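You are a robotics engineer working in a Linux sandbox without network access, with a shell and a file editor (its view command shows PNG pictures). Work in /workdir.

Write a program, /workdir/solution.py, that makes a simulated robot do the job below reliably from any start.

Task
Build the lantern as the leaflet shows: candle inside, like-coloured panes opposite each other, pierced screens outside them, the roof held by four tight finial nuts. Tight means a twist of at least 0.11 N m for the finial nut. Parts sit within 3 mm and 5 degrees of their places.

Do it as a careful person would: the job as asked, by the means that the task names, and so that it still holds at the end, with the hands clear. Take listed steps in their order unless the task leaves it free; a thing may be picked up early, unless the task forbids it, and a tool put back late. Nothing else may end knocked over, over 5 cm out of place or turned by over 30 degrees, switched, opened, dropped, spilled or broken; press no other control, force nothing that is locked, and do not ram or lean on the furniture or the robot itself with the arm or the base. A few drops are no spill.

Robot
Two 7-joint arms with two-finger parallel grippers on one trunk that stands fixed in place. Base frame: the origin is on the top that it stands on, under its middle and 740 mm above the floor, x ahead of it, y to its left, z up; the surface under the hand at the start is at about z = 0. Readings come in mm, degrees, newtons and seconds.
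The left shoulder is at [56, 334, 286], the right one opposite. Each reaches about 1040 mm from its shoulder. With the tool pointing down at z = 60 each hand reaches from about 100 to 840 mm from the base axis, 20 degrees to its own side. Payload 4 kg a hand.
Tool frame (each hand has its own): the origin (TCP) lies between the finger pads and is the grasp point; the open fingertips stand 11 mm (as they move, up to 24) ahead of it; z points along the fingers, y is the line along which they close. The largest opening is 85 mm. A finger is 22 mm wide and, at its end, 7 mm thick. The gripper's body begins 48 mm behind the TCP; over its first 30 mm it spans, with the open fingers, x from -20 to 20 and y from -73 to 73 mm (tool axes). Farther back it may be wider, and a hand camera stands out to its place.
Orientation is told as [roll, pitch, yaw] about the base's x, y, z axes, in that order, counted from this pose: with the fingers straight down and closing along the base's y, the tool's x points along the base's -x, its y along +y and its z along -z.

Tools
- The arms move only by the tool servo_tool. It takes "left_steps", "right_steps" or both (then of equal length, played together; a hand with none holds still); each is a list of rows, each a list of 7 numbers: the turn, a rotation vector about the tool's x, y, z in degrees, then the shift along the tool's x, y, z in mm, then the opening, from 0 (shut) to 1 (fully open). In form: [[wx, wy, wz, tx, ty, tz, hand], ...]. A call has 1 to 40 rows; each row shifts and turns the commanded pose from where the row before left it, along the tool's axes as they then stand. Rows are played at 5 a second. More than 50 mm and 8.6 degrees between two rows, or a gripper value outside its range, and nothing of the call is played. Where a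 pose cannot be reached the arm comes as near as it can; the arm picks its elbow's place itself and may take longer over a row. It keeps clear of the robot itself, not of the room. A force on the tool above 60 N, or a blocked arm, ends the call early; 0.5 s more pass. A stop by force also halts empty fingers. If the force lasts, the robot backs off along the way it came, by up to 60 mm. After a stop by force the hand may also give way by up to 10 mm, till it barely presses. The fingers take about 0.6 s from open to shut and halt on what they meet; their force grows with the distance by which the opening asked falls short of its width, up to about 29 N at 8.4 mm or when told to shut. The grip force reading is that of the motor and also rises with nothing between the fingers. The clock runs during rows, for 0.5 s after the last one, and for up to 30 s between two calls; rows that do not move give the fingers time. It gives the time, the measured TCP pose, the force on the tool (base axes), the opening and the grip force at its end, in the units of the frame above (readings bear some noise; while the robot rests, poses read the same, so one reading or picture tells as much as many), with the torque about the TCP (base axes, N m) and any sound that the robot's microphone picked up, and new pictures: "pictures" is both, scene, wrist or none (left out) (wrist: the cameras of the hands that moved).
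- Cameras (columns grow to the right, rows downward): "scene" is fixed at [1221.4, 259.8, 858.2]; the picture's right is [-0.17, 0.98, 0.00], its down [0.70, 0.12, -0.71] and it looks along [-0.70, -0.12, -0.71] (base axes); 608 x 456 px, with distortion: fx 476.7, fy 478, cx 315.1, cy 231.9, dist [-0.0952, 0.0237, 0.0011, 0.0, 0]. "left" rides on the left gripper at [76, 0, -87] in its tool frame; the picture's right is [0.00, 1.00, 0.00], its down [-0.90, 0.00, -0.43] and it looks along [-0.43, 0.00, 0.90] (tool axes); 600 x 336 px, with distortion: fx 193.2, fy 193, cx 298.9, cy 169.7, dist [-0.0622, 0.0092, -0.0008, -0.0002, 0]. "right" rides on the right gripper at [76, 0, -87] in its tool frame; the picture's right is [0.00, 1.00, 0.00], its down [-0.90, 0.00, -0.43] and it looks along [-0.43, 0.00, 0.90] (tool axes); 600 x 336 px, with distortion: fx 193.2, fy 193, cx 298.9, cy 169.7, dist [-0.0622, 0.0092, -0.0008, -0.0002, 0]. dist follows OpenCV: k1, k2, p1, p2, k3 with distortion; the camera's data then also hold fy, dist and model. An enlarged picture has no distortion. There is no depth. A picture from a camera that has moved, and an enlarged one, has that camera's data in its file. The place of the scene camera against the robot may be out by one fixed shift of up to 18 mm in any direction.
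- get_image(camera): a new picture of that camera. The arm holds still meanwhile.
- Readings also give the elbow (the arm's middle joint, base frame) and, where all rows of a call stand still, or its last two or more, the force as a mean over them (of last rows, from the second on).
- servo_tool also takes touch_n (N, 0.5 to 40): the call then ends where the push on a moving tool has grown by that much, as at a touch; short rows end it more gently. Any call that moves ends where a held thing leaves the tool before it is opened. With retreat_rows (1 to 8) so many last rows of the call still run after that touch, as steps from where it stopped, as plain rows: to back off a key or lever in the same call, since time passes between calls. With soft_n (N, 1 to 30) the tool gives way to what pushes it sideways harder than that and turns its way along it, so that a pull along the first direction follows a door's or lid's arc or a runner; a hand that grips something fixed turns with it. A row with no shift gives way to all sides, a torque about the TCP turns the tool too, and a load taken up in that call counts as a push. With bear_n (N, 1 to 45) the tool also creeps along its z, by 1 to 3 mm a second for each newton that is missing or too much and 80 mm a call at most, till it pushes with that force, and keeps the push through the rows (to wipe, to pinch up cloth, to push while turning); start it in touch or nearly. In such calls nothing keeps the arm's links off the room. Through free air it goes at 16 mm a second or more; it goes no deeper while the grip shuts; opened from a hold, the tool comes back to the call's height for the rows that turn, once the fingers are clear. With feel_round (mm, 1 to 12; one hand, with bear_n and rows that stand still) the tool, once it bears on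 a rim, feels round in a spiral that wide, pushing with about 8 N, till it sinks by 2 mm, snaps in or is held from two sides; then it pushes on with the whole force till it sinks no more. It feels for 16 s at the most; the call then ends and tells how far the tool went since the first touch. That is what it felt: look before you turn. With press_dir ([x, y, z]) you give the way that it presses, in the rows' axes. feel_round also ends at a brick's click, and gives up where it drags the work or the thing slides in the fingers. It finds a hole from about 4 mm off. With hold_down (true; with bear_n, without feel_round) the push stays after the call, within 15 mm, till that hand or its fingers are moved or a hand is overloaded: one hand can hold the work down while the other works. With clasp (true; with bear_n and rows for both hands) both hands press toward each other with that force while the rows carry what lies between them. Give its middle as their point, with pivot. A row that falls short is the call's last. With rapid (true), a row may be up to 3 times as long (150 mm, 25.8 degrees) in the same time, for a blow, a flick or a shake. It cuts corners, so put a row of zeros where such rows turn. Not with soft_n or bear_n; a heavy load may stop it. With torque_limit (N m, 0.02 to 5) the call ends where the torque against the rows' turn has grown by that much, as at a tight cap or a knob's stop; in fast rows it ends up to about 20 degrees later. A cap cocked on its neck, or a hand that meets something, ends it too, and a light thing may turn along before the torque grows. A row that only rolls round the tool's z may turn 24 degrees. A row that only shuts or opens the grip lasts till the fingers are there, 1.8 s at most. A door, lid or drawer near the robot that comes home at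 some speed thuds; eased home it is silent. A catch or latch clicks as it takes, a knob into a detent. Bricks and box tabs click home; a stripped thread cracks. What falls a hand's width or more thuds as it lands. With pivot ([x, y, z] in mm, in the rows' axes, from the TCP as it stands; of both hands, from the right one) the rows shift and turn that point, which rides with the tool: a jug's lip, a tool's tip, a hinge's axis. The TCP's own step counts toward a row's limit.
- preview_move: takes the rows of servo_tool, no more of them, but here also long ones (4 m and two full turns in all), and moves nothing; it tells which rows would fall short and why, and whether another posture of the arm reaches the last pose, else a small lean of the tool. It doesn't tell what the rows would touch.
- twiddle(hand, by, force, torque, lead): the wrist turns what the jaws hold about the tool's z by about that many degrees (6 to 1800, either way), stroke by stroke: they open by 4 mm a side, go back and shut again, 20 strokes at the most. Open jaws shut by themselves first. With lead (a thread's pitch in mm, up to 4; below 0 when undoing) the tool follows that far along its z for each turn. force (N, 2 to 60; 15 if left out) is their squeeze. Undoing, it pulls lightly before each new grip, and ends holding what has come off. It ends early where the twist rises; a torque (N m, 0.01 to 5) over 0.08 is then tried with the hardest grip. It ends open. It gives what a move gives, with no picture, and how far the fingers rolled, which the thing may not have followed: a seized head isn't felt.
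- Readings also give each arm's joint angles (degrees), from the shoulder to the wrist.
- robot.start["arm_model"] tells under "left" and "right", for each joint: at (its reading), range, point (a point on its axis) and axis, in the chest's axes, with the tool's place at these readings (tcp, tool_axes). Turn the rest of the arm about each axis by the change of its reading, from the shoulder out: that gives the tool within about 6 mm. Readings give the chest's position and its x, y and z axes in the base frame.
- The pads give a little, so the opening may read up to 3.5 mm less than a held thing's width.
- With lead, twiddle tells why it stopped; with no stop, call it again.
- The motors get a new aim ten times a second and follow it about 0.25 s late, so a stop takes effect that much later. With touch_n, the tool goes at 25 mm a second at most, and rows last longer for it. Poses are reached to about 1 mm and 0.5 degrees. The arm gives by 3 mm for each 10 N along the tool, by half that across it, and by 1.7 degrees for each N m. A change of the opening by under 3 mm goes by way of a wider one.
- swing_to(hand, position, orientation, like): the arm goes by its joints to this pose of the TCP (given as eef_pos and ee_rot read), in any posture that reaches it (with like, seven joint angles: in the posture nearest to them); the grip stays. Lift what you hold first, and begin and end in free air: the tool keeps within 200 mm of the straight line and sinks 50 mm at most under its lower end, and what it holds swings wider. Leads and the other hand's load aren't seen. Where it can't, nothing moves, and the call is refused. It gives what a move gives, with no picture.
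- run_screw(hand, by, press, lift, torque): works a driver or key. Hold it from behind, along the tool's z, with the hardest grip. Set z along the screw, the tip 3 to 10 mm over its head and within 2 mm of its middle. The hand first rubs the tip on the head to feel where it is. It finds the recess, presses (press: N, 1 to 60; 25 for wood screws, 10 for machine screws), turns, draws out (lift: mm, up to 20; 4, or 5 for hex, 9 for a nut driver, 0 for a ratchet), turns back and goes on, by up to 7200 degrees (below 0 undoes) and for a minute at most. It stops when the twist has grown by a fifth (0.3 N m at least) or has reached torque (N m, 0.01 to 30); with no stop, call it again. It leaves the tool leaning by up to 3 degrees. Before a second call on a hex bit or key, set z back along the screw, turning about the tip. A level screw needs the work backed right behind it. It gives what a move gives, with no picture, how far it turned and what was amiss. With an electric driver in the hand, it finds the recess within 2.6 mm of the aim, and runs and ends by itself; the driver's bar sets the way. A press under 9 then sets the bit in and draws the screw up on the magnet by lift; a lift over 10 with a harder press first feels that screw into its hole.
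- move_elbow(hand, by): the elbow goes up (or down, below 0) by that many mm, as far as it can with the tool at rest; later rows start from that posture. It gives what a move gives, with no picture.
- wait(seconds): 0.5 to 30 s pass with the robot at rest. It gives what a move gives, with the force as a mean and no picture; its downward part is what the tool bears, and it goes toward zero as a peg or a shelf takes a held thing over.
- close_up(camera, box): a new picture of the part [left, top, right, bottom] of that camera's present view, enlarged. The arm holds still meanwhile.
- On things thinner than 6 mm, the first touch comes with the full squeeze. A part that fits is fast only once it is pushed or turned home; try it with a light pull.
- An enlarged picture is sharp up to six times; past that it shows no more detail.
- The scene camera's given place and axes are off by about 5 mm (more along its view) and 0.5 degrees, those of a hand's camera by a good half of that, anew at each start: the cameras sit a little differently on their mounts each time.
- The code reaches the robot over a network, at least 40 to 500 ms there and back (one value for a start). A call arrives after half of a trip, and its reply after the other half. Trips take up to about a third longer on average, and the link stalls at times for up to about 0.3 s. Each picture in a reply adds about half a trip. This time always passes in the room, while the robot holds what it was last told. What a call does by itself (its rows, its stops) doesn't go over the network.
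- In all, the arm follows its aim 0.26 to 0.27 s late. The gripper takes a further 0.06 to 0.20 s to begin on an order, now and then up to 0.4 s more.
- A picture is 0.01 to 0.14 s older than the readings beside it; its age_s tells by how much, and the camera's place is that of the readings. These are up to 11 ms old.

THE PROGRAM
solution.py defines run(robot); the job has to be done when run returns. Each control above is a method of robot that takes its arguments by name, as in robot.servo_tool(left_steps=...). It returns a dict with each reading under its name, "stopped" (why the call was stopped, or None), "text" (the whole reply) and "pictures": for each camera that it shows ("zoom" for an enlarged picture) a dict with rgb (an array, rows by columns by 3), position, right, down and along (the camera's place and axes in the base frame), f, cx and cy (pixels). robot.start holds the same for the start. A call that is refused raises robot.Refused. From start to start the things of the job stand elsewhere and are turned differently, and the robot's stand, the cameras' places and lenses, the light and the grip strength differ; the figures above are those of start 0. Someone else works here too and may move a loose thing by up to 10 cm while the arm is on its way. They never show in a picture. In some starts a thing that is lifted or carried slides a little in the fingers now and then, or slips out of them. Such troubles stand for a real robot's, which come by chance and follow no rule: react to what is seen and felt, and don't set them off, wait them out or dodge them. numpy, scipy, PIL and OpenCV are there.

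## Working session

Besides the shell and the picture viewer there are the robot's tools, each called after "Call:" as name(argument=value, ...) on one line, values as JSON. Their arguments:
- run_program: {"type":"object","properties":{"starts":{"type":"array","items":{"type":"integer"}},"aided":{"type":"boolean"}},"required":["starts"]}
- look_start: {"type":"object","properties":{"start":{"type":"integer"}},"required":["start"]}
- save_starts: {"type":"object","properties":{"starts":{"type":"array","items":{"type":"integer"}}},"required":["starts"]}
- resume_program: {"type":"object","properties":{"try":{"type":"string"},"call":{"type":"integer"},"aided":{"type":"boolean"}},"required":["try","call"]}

Start 0 reads:
t: 0.0
left_eef_pos: [396.2, 233.9, 286.9]
left_ee_rot: [0.0, 0.0, 0.0]
left_force: [-0.3, 0.6, -0.9]
left_ft_torque: [0.02, 0.01, -0.01]
left_opening: 85.1
left_grip_force: 0.2
left_joint angles: [-41.7, 36.1, -93.6, 100.9, 36.3, 83.3, 122.4]
left_elbow: [231.0, 501.6, 628.1]
right_eef_pos: [362.9, -99.1, 344.2]
right_ee_rot: [0.0, 0.0, 0.0]
right_force: [-1.2, -0.8, 0.5]
right_ft_torque: [-0.06, 0.04, 0.0]
right_opening: 85.4
right_grip_force: 0.0
right_joint angles: [19.1, 10.8, -22.1, 88.4, 4.1, 81.6, 138.5]
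right_elbow: [135.6, -309.0, 701.0]
chest position: [0.1, 0.2, 285.8]
chest axes: [[1.0, 0.0002, 0.0], [-0.0002, 1.0, 0.0], [0.0, 0.0, 1.0]]
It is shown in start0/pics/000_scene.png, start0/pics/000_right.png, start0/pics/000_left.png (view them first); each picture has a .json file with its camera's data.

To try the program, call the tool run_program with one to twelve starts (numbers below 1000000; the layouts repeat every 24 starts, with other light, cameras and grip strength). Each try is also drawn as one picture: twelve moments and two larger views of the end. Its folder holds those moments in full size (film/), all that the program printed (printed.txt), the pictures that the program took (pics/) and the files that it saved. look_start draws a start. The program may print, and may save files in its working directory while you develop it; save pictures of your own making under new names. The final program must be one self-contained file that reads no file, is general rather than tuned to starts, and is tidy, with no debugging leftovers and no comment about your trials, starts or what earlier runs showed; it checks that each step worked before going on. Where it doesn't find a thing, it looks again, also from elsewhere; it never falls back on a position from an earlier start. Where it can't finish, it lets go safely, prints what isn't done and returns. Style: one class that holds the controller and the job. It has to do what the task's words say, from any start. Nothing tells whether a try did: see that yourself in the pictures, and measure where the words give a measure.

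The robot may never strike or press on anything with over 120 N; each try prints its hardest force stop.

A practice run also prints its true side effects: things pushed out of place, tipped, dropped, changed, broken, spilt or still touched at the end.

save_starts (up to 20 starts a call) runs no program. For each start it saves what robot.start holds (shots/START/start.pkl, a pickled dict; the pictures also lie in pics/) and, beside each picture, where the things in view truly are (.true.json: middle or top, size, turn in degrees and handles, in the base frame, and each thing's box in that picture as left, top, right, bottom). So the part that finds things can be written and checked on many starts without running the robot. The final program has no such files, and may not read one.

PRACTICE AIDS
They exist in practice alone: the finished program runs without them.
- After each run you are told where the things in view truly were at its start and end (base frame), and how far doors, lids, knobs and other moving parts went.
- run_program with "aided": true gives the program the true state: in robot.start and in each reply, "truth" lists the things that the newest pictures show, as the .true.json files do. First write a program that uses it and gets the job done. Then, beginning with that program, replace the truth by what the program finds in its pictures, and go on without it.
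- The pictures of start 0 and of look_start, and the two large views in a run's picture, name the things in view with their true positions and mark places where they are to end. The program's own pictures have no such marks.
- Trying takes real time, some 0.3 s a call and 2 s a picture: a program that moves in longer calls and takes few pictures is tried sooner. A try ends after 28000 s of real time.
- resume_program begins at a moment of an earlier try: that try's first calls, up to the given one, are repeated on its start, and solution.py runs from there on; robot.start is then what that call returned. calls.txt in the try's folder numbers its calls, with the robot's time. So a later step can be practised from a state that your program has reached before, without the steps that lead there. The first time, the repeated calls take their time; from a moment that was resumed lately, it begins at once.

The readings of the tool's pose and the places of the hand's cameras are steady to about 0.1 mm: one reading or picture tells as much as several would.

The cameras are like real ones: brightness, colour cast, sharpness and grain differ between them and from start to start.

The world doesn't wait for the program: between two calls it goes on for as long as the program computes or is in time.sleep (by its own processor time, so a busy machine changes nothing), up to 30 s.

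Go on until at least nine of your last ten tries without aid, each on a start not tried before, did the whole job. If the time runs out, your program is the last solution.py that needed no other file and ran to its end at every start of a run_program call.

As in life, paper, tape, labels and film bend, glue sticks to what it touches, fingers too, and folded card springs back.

```bash
cd /workdir; ls -laR . | head -50; cat start0/pics/*.json; nproc; free -g; python3 -c "import numpy, scipy, cv2, PIL; print(numpy.__version__, scipy.__version__, cv2.__version__, PIL.__version__)"; python3 --version; pip list 2>/dev/null
```

```text
.:
total 16
drwxr-xr-x  4 agent agent 4096 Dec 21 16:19 .
drwxr-xr-x 22 root  root  4096 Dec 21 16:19 ..
drwxr-xr-x  2 agent agent 4096 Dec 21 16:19 pics
drwxr-xr-x  3 agent agent 4096 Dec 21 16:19 start0

./pics:
total 8
drwxr-xr-x 2 agent agent 4096 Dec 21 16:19 .
drwxr-xr-x 4 agent agent 4096 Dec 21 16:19 ..

./start0:
total 12
drwxr-xr-x 3 agent agent 4096 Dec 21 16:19 .
drwxr-xr-x 4 agent agent 4096 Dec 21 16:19 ..
drwxr-xr-x 2 agent agent 4096 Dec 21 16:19 pics

./start0/pics:
total 1084
drwxr-xr-x 2 agent agent   4096 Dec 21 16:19 .
drwxr-xr-x 3 agent agent   4096 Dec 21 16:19 ..
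-rw-r--r-- 1 agent agent    272 Jan  1  1970 000_left.json
-rw-r--r-- 1 agent agent 289746 Jan  1  1970 000_left.png
-rw-r--r-- 1 agent agent    271 Jan  1  1970 000_right.json
-rw-r--r-- 1 agent agent 338179 Jan  1  1970 000_right.png
-rw-r--r-- 1 agent agent    270 Jan  1  1970 000_scene.json
-rw-r--r-- 1 agent agent 454681 Jan  1  1970 000_scene.png
{"position": [320.1, 232.1, 373.9], "right": [-0.0005, 1.0, 0.0002], "down": [0.9025, 0.0003, 0.4307], "along": [0.4307, 0.0003, -0.9025], "f": 193.2, "cx": 298.9, "cy": 169.7, "fy": 193.0, "dist": [-0.0622, 0.0092, -0.0008, -0.0002, 0], "model": "radial", "age_s": 0.101}{"position": [286.9, -99.5, 431.1], "right": [0.0003, 1.0, 0.0001], "down": [0.9023, -0.0004, 0.431], "along": [0.431, -0.0001, -0.9023], "f": 193.2, "cx": 298.9, "cy": 169.7, "fy": 193.0, "dist": [-0.0622, 0.0092, -0.0008, -0.0002, 0], "model": "radial", "age_s": 0.106}{"position": [1221.4, 259.8, 858.2], "right": [-0.173, 0.9849, 0.0], "down": [0.6977, 0.1225, -0.7059], "along": [-0.6952, -0.1221, -0.7083], "f": 476.7, "cx": 315.1, "cy": 231.9, "fy": 478.0, "dist": [-0.0952, 0.0237, 0.0011, 0.0, 0], "model": "radial", "age_s": 0.088}2
               total        used        free      shared  buff/cache   available
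Mem:               3           0           3           0           0           3
Swap:              0           0           0
2.3.5 1.16.1 4.12.0 12.3.0
Python 3.13.15
```

View /workdir/start0/pics/000_scene.png

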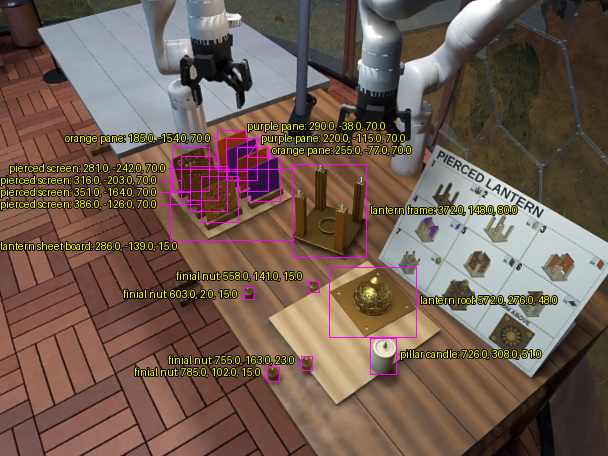

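View /workdir/start0/pics/000_right.png

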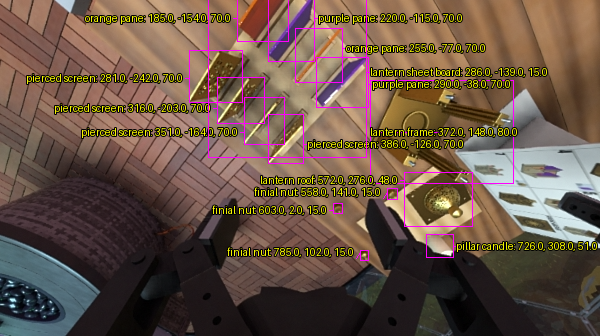

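View /workdir/start0/pics/000_left.png

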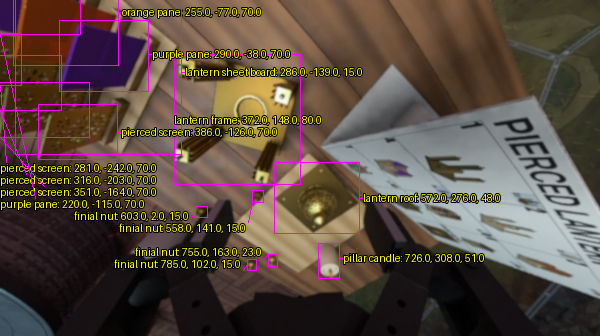

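Call:
save_starts(starts=[0,1,2,3,4,5,6,7,8,9,10,11])

```text
shots/0: start.pkl, pics/000_scene.true.json, pics/000_right.true.json, pics/000_left.true.json
shots/1: start.pkl, pics/000_scene.true.json, pics/000_right.true.json, pics/000_left.true.json
shots/2: start.pkl, pics/000_scene.true.json, pics/000_right.true.json, pics/000_left.true.json
shots/3: start.pkl, pics/000_scene.true.json, pics/000_right.true.json, pics/000_left.true.json
shots/4: start.pkl, pics/000_scene.true.json, pics/000_right.true.json, pics/000_left.true.json
shots/5: start.pkl, pics/000_scene.true.json, pics/000_right.true.json, pics/000_left.true.json
shots/6: start.pkl, pics/000_scene.true.json, pics/000_right.true.json, pics/000_left.true.json
shots/7: start.pkl, pics/000_scene.true.json, pics/000_right.true.json, pics/000_left.true.json
shots/8: start.pkl, pics/000_scene.true.json, pics/000_right.true.json, pics/000_left.true.json
shots/9: start.pkl, pics/000_scene.true.json, pics/000_right.true.json, pics/000_left.true.json
shots/10: start.pkl, pics/000_scene.true.json, pics/000_right.true.json, pics/000_left.true.json
shots/11: start.pkl, pics/000_scene.true.json, pics/000_right.true.json, pics/000_left.true.json
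```

Call:
look_start(start=1)

```text
t: 0.0
left_eef_pos: [409.0, 210.1, 345.3]
left_ee_rot: [0.0, 0.0, 0.0]
left_force: [0.0, 0.0, 0.7]
left_ft_torque: [0.01, 0.01, 0.0]
left_opening: 85.3
left_grip_force: 0.1
left_joint angles: [3.0, 8.9, -18.7, 90.3, 2.9, 81.3, 158.1]
left_elbow: [120.5, 332.5, 702.5]
right_eef_pos: [450.7, -91.3, 306.2]
right_ee_rot: [0.0, 0.0, 0.0]
right_force: [-0.2, -0.4, 0.0]
right_ft_torque: [-0.02, 0.03, 0.0]
right_opening: 85.2
right_grip_force: 0.0
right_joint angles: [16.9, 22.5, -21.7, 80.2, 8.3, 78.9, 141.4]
right_elbow: [214.7, -290.6, 676.7]
chest position: [-0.1, 0.1, 285.9]
chest axes: [[1.0, 0.0002, 0.0], [-0.0002, 1.0, 0.0], [0.0, 0.0, 1.0]]
pictures: runs/002_start1/pics/000_scene.png, runs/002_start1/pics/000_right.png, runs/002_start1/pics/000_left.png
```

Call:
save_starts(starts=[12,13,14,15,16,17,18,19,20,21,22,23])

```text
shots/12: start.pkl, pics/000_scene.true.json, pics/000_right.true.json, pics/000_left.true.json
shots/13: start.pkl, pics/000_scene.true.json, pics/000_right.true.json, pics/000_left.true.json
shots/14: start.pkl, pics/000_scene.true.json, pics/000_right.true.json, pics/000_left.true.json
shots/15: start.pkl, pics/000_scene.true.json, pics/000_right.true.json, pics/000_left.true.json
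shots/16: start.pkl, pics/000_scene.true.json, pics/000_right.true.json, pics/000_left.true.json
shots/17: start.pkl, pics/000_scene.true.json, pics/000_right.true.json, pics/000_left.true.json
shots/18: start.pkl, pics/000_scene.true.json, pics/000_right.true.json, pics/000_left.true.json
shots/19: start.pkl, pics/000_scene.true.json, pics/000_right.true.json, pics/000_left.true.json
shots/20: start.pkl, pics/000_scene.true.json, pics/000_right.true.json, pics/000_left.true.json
shots/21: start.pkl, pics/000_scene.true.json, pics/000_right.true.json, pics/000_left.true.json
shots/22: start.pkl, pics/000_scene.true.json, pics/000_right.true.json, pics/000_left.true.json
shots/23: start.pkl, pics/000_scene.true.json, pics/000_right.true.json, pics/000_left.true.json
```

```bash
cd /workdir; cat shots/0/pics/000_scene.true.json; echo; python3 -c "
import pickle
s=pickle.load(open('shots/0/start.pkl','rb'))
for k,v in s.items():
    if k=='pictures':
        for c,p in v.items(): print(c,{a:(b if a!='rgb' else b.shape) for a,b in p.items()})
    else: print(k,repr(v))
"
```

```text
{"time_s": 0.0, "things": [{"name": "lantern frame", "centre": [372.0, 148.0, 80.0], "size": [140.0, 140.0, 160.0], "yaw": -17.0, "tilt": 0, "foot_top_z": [0.0, 160.0], "box": [292, 164, 366, 257]}, {"name": "pierced screen", "centre": [281.0, -242.0, 70.0], "size": [90.0, 2.0, 124.0], "yaw": -42.0, "tilt": 1, "foot_top_z": [8.0, 132.0], "box": [172, 147, 209, 191]}, {"name": "pierced screen", "centre": [316.0, -203.0, 70.0], "size": [90.0, 2.0, 124.0], "yaw": -42.0, "tilt": 1, "foot_top_z": [8.0, 132.0], "box": [181, 156, 218, 200]}, {"name": "pierced screen", "centre": [351.0, -164.0, 70.0], "size": [90.0, 2.0, 124.0], "yaw": -42.0, "tilt": 1, "foot_top_z": [8.0, 132.0], "box": [190, 166, 227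, 211]}, {"name": "pierced screen", "centre": [386.0, -126.0, 70.0], "size": [90.0, 2.0, 124.0], "yaw": -42.0, "tilt": 1, "foot_top_z": [8.0, 132.0], "box": [201, 176, 238, 222]}, {"name": "orange pane", "centre": [185.0, -154.0, 70.0], "size": [90.0, 3.0, 124.0], "yaw": -42.0, "tilt": 0, "foot_top_z": [8.0, 132.0], "box": [217, 130, 247, 171]}, {"name": "purple pane", "centre": [220.0, -115.0, 70.0], "size": [90.0, 3.0, 124.0], "yaw": -42.0, "tilt": 0, "foot_top_z": [8.0, 132.0], "box": [226, 138, 257, 180]}, {"name": "orange pane", "centre": [255.0, -77.0, 70.0], "size": [90.0, 3.0, 124.0], "yaw": -42.0, "tilt": 0, "foot_top_z": [8.0, 132.0], "box": [237, 147, 268, 191]}, {"name": "purple pane", "centre": [290.0, -38.0, 70.0], "size": [90.0, 3.0, 124.0], "yaw": -42.0, "tilt": 0, "foot_top_z": [8.0, 132.0], "box": [247, 157, 280, 201]}, {"name": "pillar candle", "centre": [726.0, 308.0, 51.0], "size": [44.0, 44.0, 86.0], "yaw": -8.0, "tilt": 0, "foot_top_z": [8.0, 94.0], "box": [370, 338, 396, 374]}, {"name": "lantern roof", "centre": [572.0, 276.0, 48.0], "size": [138.0, 138.0, 80.0], "yaw": -139.0, "tilt": 0, "foot_top_z": [8.0, 88.0], "box": [329, 267, 416, 337]}, {"name": "finial nut", "centre": [558.0, 141.0, 15.0], "size": [22.0, 22.0, 30.0], "yaw": 70.0, "tilt": 0, "foot_top_z": [0.0, 30.0], "box": [309, 281, 319, 292]}, {"name": "finial nut", "centre": [603.0, 2.0, 15.0], "size": [22.0, 22.0, 30.0], "yaw": -34.0, "tilt": 0, "foot_top_z": [0.0, 30.0], "box": [244, 287, 254, 299]}, {"name": "finial nut", "centre": [755.0, 163.0, 23.0], "size": [22.0, 22.0, 30.0], "yaw": 25.0, "tilt": 0, "foot_top_z": [8.0, 38.0], "box": [301, 356, 312, 370]}, {"name": "finial nut", "centre": [785.0, 102.0, 15.0], "size": [22.0, 22.0, 30.0], "yaw": 142.0, "tilt": 0, "foot_top_z": [0.0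, 30.0], "box": [267, 367, 279, 381]}, {"name": "lantern sheet board", "centre": [286.0, -139.0, 15.0], "size": [220.0, 260.0, 30.0], "yaw": 48.0, "tilt": 0, "foot_top_z": [0.0, 30.0], "box": [170, 169, 292, 240]}]}
stopped None
text 't: 0.0\nleft_eef_pos: [396.2, 233.9, 286.9]\nleft_ee_rot: [0.0, 0.0, 0.0]\nleft_force: [-0.3, 0.6, -0.9]\nleft_ft_torque: [0.02, 0.01, -0.01]\nleft_opening: 85.1\nleft_grip_force: 0.2\nleft_joint angles: [-41.7, 36.1, -93.6, 100.9, 36.3, 83.3, 122.4]\nleft_elbow: [231.0, 501.6, 628.1]\nright_eef_pos: [362.9, -99.1, 344.2]\nright_ee_rot: [0.0, 0.0, 0.0]\nright_force: [-1.2, -0.8, 0.5]\nright_ft_torque: [-0.06, 0.04, 0.0]\nright_opening: 85.4\nright_grip_force: 0.0\nright_joint angles: [19.1, 10.8, -22.1, 88.4, 4.1, 81.6, 138.5]\nright_elbow: [135.6, -309.0, 701.0]\nchest position: [0.1, 0.2, 285.8]\nchest axes: [[1.0, 0.0002, 0.0], [-0.0002, 1.0, 0.0], [0.0, 0.0, 1.0]]'
t 0.0
left_eef_pos [396.2, 233.9, 286.9]
left_ee_rot [0.0, 0.0, 0.0]
left_force [-0.3, 0.6, -0.9]
left_ft_torque [0.02, 0.01, -0.01]
left_opening 85.1
left_grip_force 0.2
left_joint angles [-41.7, 36.1, -93.6, 100.9, 36.3, 83.3, 122.4]
left_elbow [231.0, 501.6, 628.1]
right_eef_pos [362.9, -99.1, 344.2]
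right_ee_rot [0.0, 0.0, 0.0]
right_force [-1.2, -0.8, 0.5]
right_ft_torque [-0.06, 0.04, 0.0]
right_opening 85.4
right_grip_force 0.0
right_joint angles [19.1, 10.8, -22.1, 88.4, 4.1, 81.6, 138.5]
right_elbow [135.6, -309.0, 701.0]
chest position [0.1, 0.2, 285.8]
chest axes [[1.0, 0.0002, 0.0], [-0.0002, 1.0, 0.0], [0.0, 0.0, 1.0]]
scene {'position': array([1221.4,  259.8,  858.2]), 'right': array([-0.173 ,  0.9849,  0.    ]), 'down': array([ 0.6977,  0.1225, -0.7059]), 'along': array([-0.6952, -0.1221, -0.7083]), 'f': 476.7, 'cx': 315.1, 'cy': 231.9, 'fy': 478.0, 'dist': array([-0.0952,  0.0237,  0.0011,  0.    ,  0.    ]), 'model': 'radial', 'age_s': 0.088, 'rgb': (456, 608, 3)}
right {'position': array([286.9, -99.5, 431.1]), 'right': array([3.e-04, 1.e+00, 1.e-04]), 'down': array([ 9.023e-01, -4.000e-04,  4.310e-01]), 'along': array([ 4.310e-01, -1.000e-04, -9.023e-01]), 'f': 193.2, 'cx': 298.9, 'cy': 169.7, 'fy': 193.0, 'dist': array([-0.0622,  0.0092, -0.0008, -0.0002,  0.    ]), 'model': 'radial', 'age_s': 0.106, 'rgb': (336, 600, 3)}
left {'position': array([320.1, 232.1, 373.9]), 'right': array([-5.e-04,  1.e+00,  2.e-04]), 'down': array([9.025e-01, 3.000e-04, 4.307e-01]), 'along': array([ 4.307e-01,  3.000e-04, -9.025e-01]), 'f': 193.2, 'cx': 298.9, 'cy': 169.7, 'fy': 193.0, 'dist': array([-0.0622,  0.0092, -0.0008, -0.0002,  0.    ]), 'model': 'radial', 'age_s': 0.101, 'rgb': (336, 600, 3)}
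arm_model {'left': {'at': [-41.73, 36.1, -93.56, 100.92, 36.3, 83.26, 122.39], 'range': [[-175.0, 175.0], [-126.0, 126.0], [-175.0, 175.0], [2.0, 145.0], [-175.0, 175.0], [-117.0, 117.0], [-175.0, 175.0]], 'point': [[60.0, 330.0, -128.3], [56.4, 334.0, 0.0], [144.7, 421.3, 170.0], [233.1, 500.7, 343.8], [339.9, 322.8, 323.1], [396.2, 233.9, 310.7], [396.0, 233.8, 143.2]], 'axis': [[0.0, 0.0, -1.0], [-0.6657, 0.7462, 0.0], [0.4396, 0.3922, 0.808], [0.6431, 0.4905, -0.588], [0.5323, -0.8384, -0.1172], [0.8442, 0.536, -0.0001], [0.0001, -0.0002, -1.0]], 'slides': [False, False, False, False, False, False, False], 'tcp': [396.0, 233.7, 1.2], 'tool_axes': [[-1.0, -0.0005, -0.0001], [-0.0005, 1.0, -0.0002], [0.0001, -0.0002, -1.0]]}, 'right': {'at': [19.12, 10.84, -22.14, 88.4, 4.11, 81.56, 138.49], 'range': [[-175.0, 175.0], [-126.0, 126.0], [-175.0, 175.0], [2.0, 145.0], [-175.0, 175.0], [-117.0, 117.0], [-175.0, 175.0]], 'point': [[60.0, -330.0, -128.3], [61.8, -335.1, 0.0], [101.2, -328.1, 206.7], [134.5, -310.4, 413.7], [284.7, -168.9, 383.6], [363.0, -99.3, 368.1], [362.9, -99.2, 200.6]], 'axis': [[0.0, 0.0, 1.0], [-0.3275, 0.9448, 0.0], [-0.1777, -0.0616, -0.9822], [-0.6532, 0.7539, 0.0709], [-0.7407, -0.6556, 0.1467], [-0.6628, 0.7488, 0.0], [0.0, 0.0, 1.0]], 'slides': [False, False, False, False, False, False, False], 'tcp': [362.9, -99.2, 58.6], 'tool_axes': [[-1.0, 0.0, 0.0], [0.0, 1.0, 0.0], [0.0, 0.0, -1.0]]}}
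```

View /workdir/runs/002_start1/pics/000_scene.png

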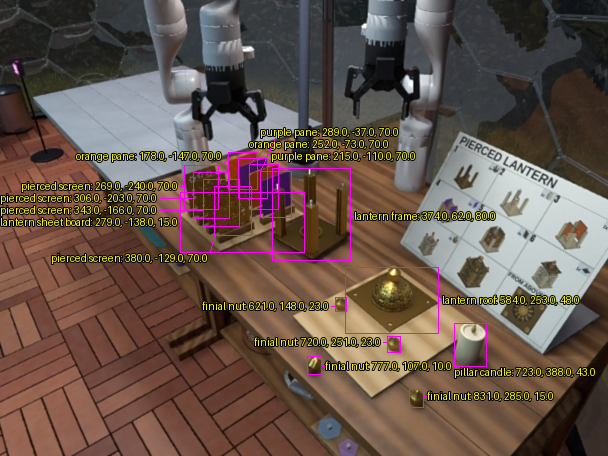

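```bash
cd /workdir; cat > tab.py <<'E'
import json,pickle
for s in range(24):
    T={}
    d=json.load(open(f'shots/{s}/pics/000_scene.true.json'))
    st=pickle.load(open(f'shots/{s}/start.pkl','rb'))
    print('---',s,st['left_eef_pos'],st['right_eef_pos'],st['pictures']['scene']['position'],st['pictures']['scene']['f'],st['pictures']['left']['f'], st['chest position'])
    for t in d['things']:
        if 'screen' in t['name'] or 'pane' in t['name']:
            T.setdefault('s',[]).append((t['name'][:2],int(t['centre'][0]),int(t['centre'][1])))
            continue
        print('  ',t['name'],t['centre'],t['size'],t['yaw'],t['tilt'],t['foot_top_z'], [k for k in t if k not in('name','centre','size','yaw','tilt','foot_top_z','box')])
    print('  ',T)
E
python3 tab.py | head -150
python3 -c "
import cv2,numpy as np,pickle
for k in range(2):
    ims=[pickle.load(open(f'shots/{s}/start.pkl','rb'))['pictures']['scene']['rgb'][:,:,::-1] for s in range(12*k,12*k+12)]
    cv2.imwrite(f'pics/sheet{k}.png',np.vstack([np.hstack(ims[i*3:i*3+3]) for i in range(4)]))
"
```

```text
--- 0 [396.2, 233.9, 286.9] [362.9, -99.1, 344.2] [1221.4  259.8  858.2] 476.7 193.2 [0.1, 0.2, 285.8]
   lantern frame [372.0, 148.0, 80.0] [140.0, 140.0, 160.0] -17.0 0 [0.0, 160.0] []
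   pillar candle [726.0, 308.0, 51.0] [44.0, 44.0, 86.0] -8.0 0 [8.0, 94.0] []
   lantern roof [572.0, 276.0, 48.0] [138.0, 138.0, 80.0] -139.0 0 [8.0, 88.0] []
   finial nut [558.0, 141.0, 15.0] [22.0, 22.0, 30.0] 70.0 0 [0.0, 30.0] []
   finial nut [603.0, 2.0, 15.0] [22.0, 22.0, 30.0] -34.0 0 [0.0, 30.0] []
   finial nut [755.0, 163.0, 23.0] [22.0, 22.0, 30.0] 25.0 0 [8.0, 38.0] []
   finial nut [785.0, 102.0, 15.0] [22.0, 22.0, 30.0] 142.0 0 [0.0, 30.0] []
   lantern sheet board [286.0, -139.0, 15.0] [220.0, 260.0, 30.0] 48.0 0 [0.0, 30.0] []
   {'s': [('pi', 281, -242), ('pi', 316, -203), ('pi', 351, -164), ('pi', 386, -126), ('or', 185, -154), ('pu', 220, -115), ('or', 255, -77), ('pu', 290, -38)]}
--- 1 [409.0, 210.1, 345.3] [450.7, -91.3, 306.2] [1323.2  169.   659.4] 463.9 193.2 [-0.1, 0.1, 285.9]
   lantern frame [374.0, 62.0, 80.0] [140.0, 140.0, 160.0] 142.0 0 [0.0, 160.0] []
   pillar candle [723.0, 388.0, 43.0] [44.0, 44.0, 86.0] 26.0 0 [0.0, 86.0] []
   lantern roof [584.0, 253.0, 48.0] [138.0, 138.0, 80.0] -139.0 0 [8.0, 88.0] []
   finial nut [621.0, 148.0, 23.0] [22.0, 22.0, 30.0] -164.0 0 [8.0, 38.0] []
   finial nut [777.0, 107.0, 10.0] [22.0, 22.0, 30.0] 125.0 126 [-9.0, 30.0] []
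   finial nut [720.0, 251.0, 23.0] [22.0, 22.0, 30.0] 136.0 0 [8.0, 38.0] []
   finial nut [831.0, 285.0, 15.0] [22.0, 22.0, 30.0] -144.0 0 [0.0, 30.0] []
   lantern sheet board [279.0, -138.0, 15.0] [220.0, 260.0, 30.0] 45.0 0 [0.0, 30.0] []
   {'s': [('pi', 269, -240), ('pi', 306, -203), ('pi', 343, -166), ('pi', 380, -129), ('or', 178, -147), ('pu', 215, -110), ('or', 252, -73), ('pu', 289, -37)]}
--- 2 [454.5, 297.9, 313.2] [362.6, -99.7, 351.2] [1076.2   52.1  961.2] 447.2 193.2 [-0.1, -0.1, 285.9]
   lantern frame [361.0, 145.0, 80.0] [140.0, 140.0, 160.0] -149.0 0 [0.0, 160.0] []
   pillar candle [692.0, 426.0, 22.0] [44.0, 44.0, 86.0] -42.0 90 [-9.0, 53.0] []
   lantern roof [562.0, 237.0, 48.0] [138.0, 138.0, 80.0] -131.0 0 [8.0, 88.0] []
   finial nut [717.0, 60.0, 15.0] [22.0, 22.0, 30.0] 168.0 0 [0.0, 30.0] []
   finial nut [700.0, 132.0, 23.0] [22.0, 22.0, 30.0] -173.0 0 [8.0, 38.0] []
   finial nut [689.0, 225.0, 23.0] [22.0, 22.0, 30.0] -125.0 0 [8.0, 38.0] []
   finial nut [786.0, 129.0, 15.0] [22.0, 22.0, 30.0] -117.0 0 [0.0, 30.0] []
   lantern leaflet [469.0, 519.0, 133.0] [420.0, 193.0, 265.0] 37.0 0 [0.0, 265.0] []
   {'s': [('pi', 255, -233), ('pi', 296, -201), ('pi', 338, -170), ('pi', 379, -138), ('or', 177, -129), ('pu', 218, -97), ('or', 260, -66), ('pu', 301, -34)]}
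--- 3 [340.1, 160.9, 379.3] [443.4, -121.9, 293.6] [1154.9   78.3  945.8] 469.5 193.2 [-0.1, 0.1, 286.0]
   lantern frame [503.0, -29.0, 80.0] [140.0, 140.0, 160.0] -153.0 0 [0.0, 160.0] []
   pillar candle [746.0, 437.0, 22.0] [44.0, 44.0, 86.0] -59.0 90 [-9.0, 53.0] []
   lantern roof [587.0, 257.0, 48.0] [138.0, 138.0, 80.0] -143.0 0 [8.0, 88.0] []
   finial nut [470.0, 160.0, 15.0] [22.0, 22.0, 30.0] -19.0 0 [0.0, 30.0] []
   finial nut [658.0, 118.0, 23.0] [22.0, 22.0, 30.0] 50.0 0 [8.0, 38.0] []
   finial nut [763.0, 170.0, 23.0] [22.0, 22.0, 30.0] 95.0 0 [8.0, 38.0] []
   finial nut [711.0, 268.0, 23.0] [22.0, 22.0, 30.0] 108.0 0 [8.0, 38.0] []
   lantern sheet board [276.0, -129.0, 15.0] [220.0, 260.0, 30.0] 45.0 0 [0.0, 30.0] []
   {'s': [('pi', 266, -231), ('pi', 303, -194), ('pi', 340, -158), ('pi', 376, -121), ('or', 175, -138), ('pu', 212, -101), ('or', 249, -65), ('pu', 285, -28)]}
--- 4 [376.8, 263.6, 375.6] [440.3, -132.6, 296.7] [1269.6  363.4  663.4] 487.8 193.2 [-0.2, -0.0, 285.9]
   lantern frame [355.0, 122.0, 80.0] [140.0, 140.0, 160.0] -1.0 0 [0.0, 160.0] []
   pillar candle [747.0, 410.0, 22.0] [44.0, 44.0, 86.0] 129.0 90 [-3.0, 47.0] []
   lantern roof [535.0, 264.0, 48.0] [138.0, 138.0, 80.0] 14.0 0 [8.0, 88.0] []
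   finial nut [500.0, -19.0, 15.0] [22.0, 22.0, 30.0] -126.0 0 [0.0, 30.0] []
   finial nut [695.0, 93.0, 15.0] [22.0, 22.0, 30.0] -139.0 0 [0.0, 30.0] []
   finial nut [676.0, 198.0, 23.0] [22.0, 22.0, 30.0] 17.0 0 [8.0, 38.0] []
   finial nut [757.0, 177.0, 15.0] [22.0, 22.0, 30.0] 29.0 0 [0.0, 30.0] []
   lantern sheet board [229.0, -104.0, 15.0] [220.0, 260.0, 30.0] 49.0 0 [0.0, 30.0] []
   {'s': [('pi', 226, -207), ('pi', 260, -167), ('pi', 294, -128), ('pi', 328, -89), ('or', 129, -120), ('pu', 163, -81), ('or', 197, -42), ('pu', 231, -3)]}
--- 5 [440.5, 318.4, 292.6] [373.5, -44.1, 304.1] [1092.6  129.3  883.9] 441.2 193.2 [-0.0, -0.0, 286.0]
   lantern frame [422.0, 49.0, 80.0] [140.0, 140.0, 160.0] -104.0 0 [0.0, 160.0] []
   pillar candle [563.0, 416.0, 51.0] [44.0, 44.0, 86.0] -158.0 0 [8.0, 94.0] []
   lantern roof [502.0, 304.0, 48.0] [138.0, 138.0, 80.0] -135.0 0 [8.0, 88.0] []
   finial nut [549.0, 115.0, 11.0] [22.0, 22.0, 30.0] 137.0 88 [-3.0, 25.0] []
   finial nut [622.0, 178.0, 23.0] [22.0, 22.0, 30.0] 38.0 0 [8.0, 38.0] []
   finial nut [682.0, 162.0, 15.0] [22.0, 22.0, 30.0] 119.0 0 [0.0, 30.0] []
   finial nut [716.0, 376.0, 15.0] [22.0, 22.0, 30.0] -36.0 0 [0.0, 30.0] []
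   lantern roof board [569.0, 294.0, 4.0] [240.0, 280.0, 8.0] 45.0 0 [0.0, 8.0] []
   {'s': [('pi', 187, -180), ('pi', 223, -142), ('pi', 259, -104), ('pi', 294, -67), ('or', 94, -90), ('pu', 129, -52), ('or', 165, -15), ('pu', 200, 23)]}
--- 6 [333.0, 175.3, 381.1] [441.9, -127.5, 333.0] [ 540.6 -741.5  698.7] 541.6 193.2 [0.0, 0.1, 285.7]
   lantern frame [373.0, 111.0, 80.0] [140.0, 140.0, 160.0] -161.0 0 [0.0, 160.0] []
   pillar candle [760.0, 387.0, 22.0] [44.0, 44.0, 86.0] 130.0 90 [-3.0, 47.0] []
   lantern roof [618.0, 260.0, 48.0] [138.0, 138.0, 80.0] 42.0 0 [8.0, 88.0] []
   finial nut [605.0, 0.0, 15.0] [22.0, 22.0, 30.0] 13.0 0 [0.0, 30.0] []
   finial nut [681.0, 149.0, 23.0] [22.0, 22.0, 30.0] -136.0 0 [8.0, 38.0] []
   finial nut [769.0, 135.0, 15.0] [22.0, 22.0, 30.0] 133.0 0 [0.0, 30.0] []
   finial nut [847.0, 166.0, 15.0] [22.0, 22.0, 30.0] 94.0 0 [0.0, 30.0] []
   lantern sheet board [274.0, -137.0, 15.0] [220.0, 260.0, 30.0] 40.0 0 [0.0, 30.0] []
   {'s': [('pi', 254, -237), ('pi', 294, -204), ('pi', 334, -171), ('pi', 375, -138), ('or', 172, -136), ('pu', 212, -103), ('or', 252, -70), ('pu', 293, -37)]}
--- 7 [481.0, 357.3, 293.9] [444.9, -116.4, 298.6] [1198.2  189.5  837.3] 473.3 193.2 [0.1, -0.1, 285.8]
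   lantern frame [453.0, 42.0, 80.0] [140.0, 140.0, 160.0] 18.0 0 [0.0, 160.0] []
   pillar candle [695.0, 452.0, 22.0] [44.0, 44.0, 86.0] -40.0 90 [-3.0, 47.0] []
   lantern roof [538.0, 273.0, 48.0] [138.0, 138.0, 80.0] -136.0 0 [8.0, 88.0] []
   finial nut [618.0, 91.0, 23.0] [22.0, 22.0, 30.0] 24.0 0 [8.0, 38.0] []
   finial nut [637.0, 143.0, 23.0] [22.0, 22.0, 30.0] 173.0 0 [8.0, 38.0] []
   finial nut [654.0, 233.0, 23.0] [22.0, 22.0, 30.0] 24.0 0 [8.0, 38.0] []
   finial nut [775.0, 326.0, 15.0] [22.0, 22.0, 30.0] -1.0 0 [0.0, 30.0] []
   lantern leaflet [463.0, 523.0, 133.0] [420.0, 193.0, 265.0] 44.0 0 [0.0, 265.0] []
   {'s': [('pi', 222, -191), ('pi', 261, -156), ('pi', 300, -121), ('pi', 338, -86), ('or', 136, -94), ('pu', 175, -59), ('or', 214, -24), ('pu', 252, 11)]}
--- 8 [456.3, 295.3, 346.8] [365.2, -89.9, 388.4] [ 450.2 -557.   866.7] 486.3 193.2 [0.0, -0.1, 285.9]
   lantern frame [453.0, 92.0, 80.0] [140.0, 140.0, 160.0] -133.0 0 [0.0, 160.0] []
   pillar candle [720.0, 445.0, 22.0] [44.0, 44.0, 86.0] 135.0 90 [-3.0, 47.0] []
   lantern roof [543.0, 302.0, 48.0] [138.0, 138.0, 80.0] -134.0 0 [8.0, 88.0] []
   finial nut [534.0, -25.0, 15.0] [22.0, 22.0, 30.0] 72.0 0 [0.0, 30.0] []
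   finial nut [700.0, 122.0, 15.0] [22.0, 22.0, 30.0] 17.0 0 [0.0, 30.0] []
   finial nut [676.0, 249.0, 23.0] [22.0, 22.0, 30.0] -148.0 0 [8.0, 38.0] []
   finial nut [756.0, 167.0, 15.0] [22.0, 22.0, 30.0] -146.0 0 [0.0, 30.0] []
   lantern leaflet [436.0, 523.0, 133.0] [420.0, 193.0, 265.0] 51.0 0 [0.0, 265.0] []
   {'s': [('pi', 230, -208), ('pi', 265, -169), ('pi', 300, -131), ('pi', 334, -92), ('or', 134, -120), ('pu', 169, -81), ('or', 204, -43), ('pu', 239, -4)]}
--- 9 [348.6, 141.5, 377.1] [424.4, -177.7, 326.6] [1112.1   88.6  952.8] 455.2 193.2 [0.0, 0.0, 285.9]
   lantern frame [506.0, -20.0, 80.0] [140.0, 140.0, 160.0] -11.0 0 [0.0, 160.0] []
   pillar candle [742.0, 396.0, 22.0] [44.0, 44.0, 86.0] 136.0 90 [-9.0, 53.0] []
   lantern roof [574.0, 243.0, 48.0] [138.0, 138.0, 80.0] -133.0 0 [8.0, 88.0] []
   finial nut [454.0, 120.0, 15.0] [22.0, 22.0, 30.0] -116.0 0 [0.0, 30.0] []
   finial nut [687.0, 38.0, 15.0] [22.0, 22.0, 30.0] -175.0 0 [0.0, 30.0] []
   finial nut [734.0, 164.0, 23.0] [22.0, 22.0, 30.0] -133.0 0 [8.0, 38.0] []
   finial nut [795.0, 224.0, 23.0] [22.0, 22.0, 30.0] 80.0 0 [8.0, 38.0] []
   lantern sheet board [275.0, -142.0, 15.0] [220.0, 260.0, 30.0] 38.0 0 [0.0, 30.0] []
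   {'s': [('pi', 254, -242), ('pi', 294, -210), ('pi', 335, -178), ('pi', 376, -146), ('or', 174, -140), ('pu', 215, -107), ('or', 256, -75), ('pu', 296, -43)]}
--- 10 [397.4, 231.3, 370.1] [431.4, -158.9, 342.8] [1073.7  306.8  911.7] 426.5 193.2 [-0.0, 0.1, 285.9]
   lantern frame [454.0, 39.0, 80.0] [140.0, 140.0, 160.0] 145.0 0 [0.0, 160.0] []
   pillar candle [720.0, 356.0, 51.0] [44.0, 44.0, 86.0] -126.0 0 [8.0, 94.0] []
   lantern roof [565.0, 255.0, 48.0] [138.0, 138.0, 80.0] 56.0 0 [8.0, 88.0] []
   finial nut [560.0, -17.0, 15.0] [22.0, 22.0, 30.0] 152.0 0 [0.0, 30.0] []
   finial nut [734.0, 139.0, 23.0] [22.0, 22.0, 30.0] -97.0 0 [8.0, 38.0] []
   finial nut [786.0, 199.0, 23.0] [22.0, 22.0, 30.0] -1.0 0 [8.0, 38.0] []
   finial nut [829.0, 243.0, 23.0] [22.0, 22.0, 30.0] 52.0 0 [8.0, 38.0] []
   lantern sheet board [266.0, -143.0, 15.0] [220.0, 260.0, 30.0] 49.0 0 [0.0, 30.0] []
   {'s': [('pi', 264, -245), ('pi', 298, -205), ('pi', 332, -166), ('pi', 366, -126), ('or', 166, -160), ('pu', 200, -120), ('or', 234, -81), ('pu', 268, -41)]}
--- 11 [489.7, 236.5, 282.8] [439.2, -135.9, 321.2] [1145.1  219.8  901.5] 453.2 193.2 [-0.2, 0.1, 285.7]
   lantern frame [477.0, 0.0, 80.0] [140.0, 140.0, 160.0] -57.0 0 [0.0, 160.0] []
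   pillar candle [682.0, 301.0, 51.0] [44.0, 44.0, 86.0] -158.0 0 [8.0, 94.0] []
   lantern roof [565.0, 209.0, 48.0] [138.0, 138.0, 80.0] 168.0 0 [8.0, 88.0] []
   finial nut [619.0, -20.0, 15.0] [22.0, 22.0, 30.0] -18.0 0 [0.0, 30.0] []
   finial nut [734.0, 68.0, 10.0] [22.0, 22.0, 30.0] 158.0 126 [-11.0, 32.0] []
   finial nut [835.0, 185.0, 15.0] [22.0, 22.0, 30.0] -86.0 0 [0.0, 30.0] []
   finial nut [756.0, 251.0, 23.0] [22.0, 22.0, 30.0] 143.0 0 [8.0, 38.0] []
   lantern roof board [640.0, 223.0, 4.0] [240.0, 280.0, 8.0] 45.0 0 [0.0, 8.0] []
   {'s': [('pi', 271, -237), ('pi', 303, -196), ('pi', 336, -155), ('pi', 368, -115), ('or', 170, -155), ('pu', 202, -115), ('or', 234, -74), ('pu', 267, -33)]}
--- 12 [444.8, 312.4, 307.9] [376.0, -9.5, 329.1] [1073.3  -51.6  876.3] 422.3 193.2 [0.1, -0.0, 285.8]
   lantern frame [307.0, 173.0, 80.0] [140.0, 140.0, 160.0] 25.0 0 [0.0, 160.0] []
   pillar candle [684.0, 481.0, 43.0] [44.0, 44.0, 86.0] 93.0 0 [0.0, 86.0] []
   lantern roof [544.0, 272.0, 48.0] [138.0, 138.0, 80.0] -134.0 0 [8.0, 88.0] []
   finial nut [454.0, 22.0, 15.0] [22.0, 22.0, 30.0] -172.0 0 [0.0, 30.0] []
   finial nut [686.0, 97.0, 15.0] [22.0, 22.0, 30.0] -136.0 0 [0.0, 30.0] []
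   finial nut [735.0, 158.0, 15.0] [22.0, 22.0, 30.0] 176.0 0 [0.0, 30.0] []
   finial nut [787.0, 260.0, 23.0] [22.0, 22.0, 30.0] 1.0 0 [8.0, 38.0] []
   lantern leaflet [441.0, 531.0, 133.0] [420.0, 193.0, 265.0] 31.0 0 [0.0, 265.0] []
   {'s': [('pi', 222, -201), ('pi', 260, -165), ('pi', 297, -128), ('pi', 334, -92), ('or', 132, -107), ('pu', 170, -71), ('or', 207, -34), ('pu', 244, 2)]}
--- 13 [441.9, 316.6, 357.6] [368.3, -76.2, 349.1] [ 691.8 -517.5  937.6] 511.4 193.2 [0.1, -0.1, 285.7]
   lantern frame [385.0, 108.0, 80.0] [140.0, 140.0, 160.0] 129.0 0 [0.0, 160.0] []
   pillar candle [696.0, 410.0, 43.0] [44.0, 44.0, 86.0] 176.0 0 [0.0, 86.0] []
   lantern roof [586.0, 260.0, 48.0] [138.0, 138.0, 80.0] -137.0 0 [8.0, 88.0] []
   finial nut [553.0, 1.0, 15.0] [22.0, 22.0, 30.0] 168.0 0 [0.0, 30.0] []
   finial nut [643.0, 31.0, 15.0] [22.0, 22.0, 30.0] -65.0 0 [0.0, 30.0] []
   finial nut [759.0, 122.0, 11.0] [22.0, 22.0, 30.0] 39.0 88 [-3.0, 25.0] []
   finial nut [722.0, 307.0, 23.0] [22.0, 22.0, 30.0] 153.0 0 [8.0, 38.0] []
   lantern leaflet [470.0, 523.0, 133.0] [420.0, 193.0, 265.0] 62.0 0 [0.0, 265.0] []
   {'s': [('pi', 273, -236), ('pi', 308, -197), ('pi', 343, -159), ('pi', 378, -120), ('or', 178, -147), ('pu', 213, -109), ('or', 248, -70), ('pu', 283, -32)]}
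--- 14 [400.8, 225.6, 369.3] [535.7, -90.6, 281.9] [1229.6  441.4  725.6] 477.7 193.2 [-0.2, -0.1, 285.8]
   lantern frame [352.0, 130.0, 80.0] [140.0, 140.0, 160.0] 123.0 0 [0.0, 160.0] []
   pillar candle [737.0, 432.0, 43.0] [44.0, 44.0, 86.0] -118.0 0 [0.0, 86.0] []
   lantern roof [565.0, 194.0, 48.0] [138.0, 138.0, 80.0] 141.0 0 [8.0, 88.0] []
   finial nut [650.0, 69.0, 23.0] [22.0, 22.0, 30.0] -57.0 0 [8.0, 38.0] []
   finial nut [685.0, 86.0, 23.0] [22.0, 22.0, 30.0] 41.0 0 [8.0, 38.0] []
   finial nut [761.0, 137.0, 23.0] [22.0, 22.0, 30.0] 42.0 0 [8.0, 38.0] []
   finial nut [768.0, 369.0, 15.0] [22.0, 22.0, 30.0] 46.0 0 [0.0, 30.0] []
   lantern sheet board [277.0, -128.0, 15.0] [220.0, 260.0, 30.0] 37.0 0 [0.0, 30.0] []
   {'s': [('pi', 253, -228), ('pi', 295, -196), ('pi', 336, -165), ('pi', 378, -134), ('or', 176, -123), ('pu', 217, -92), ('or', 258, -61), ('pu', 300, -29)]}
```

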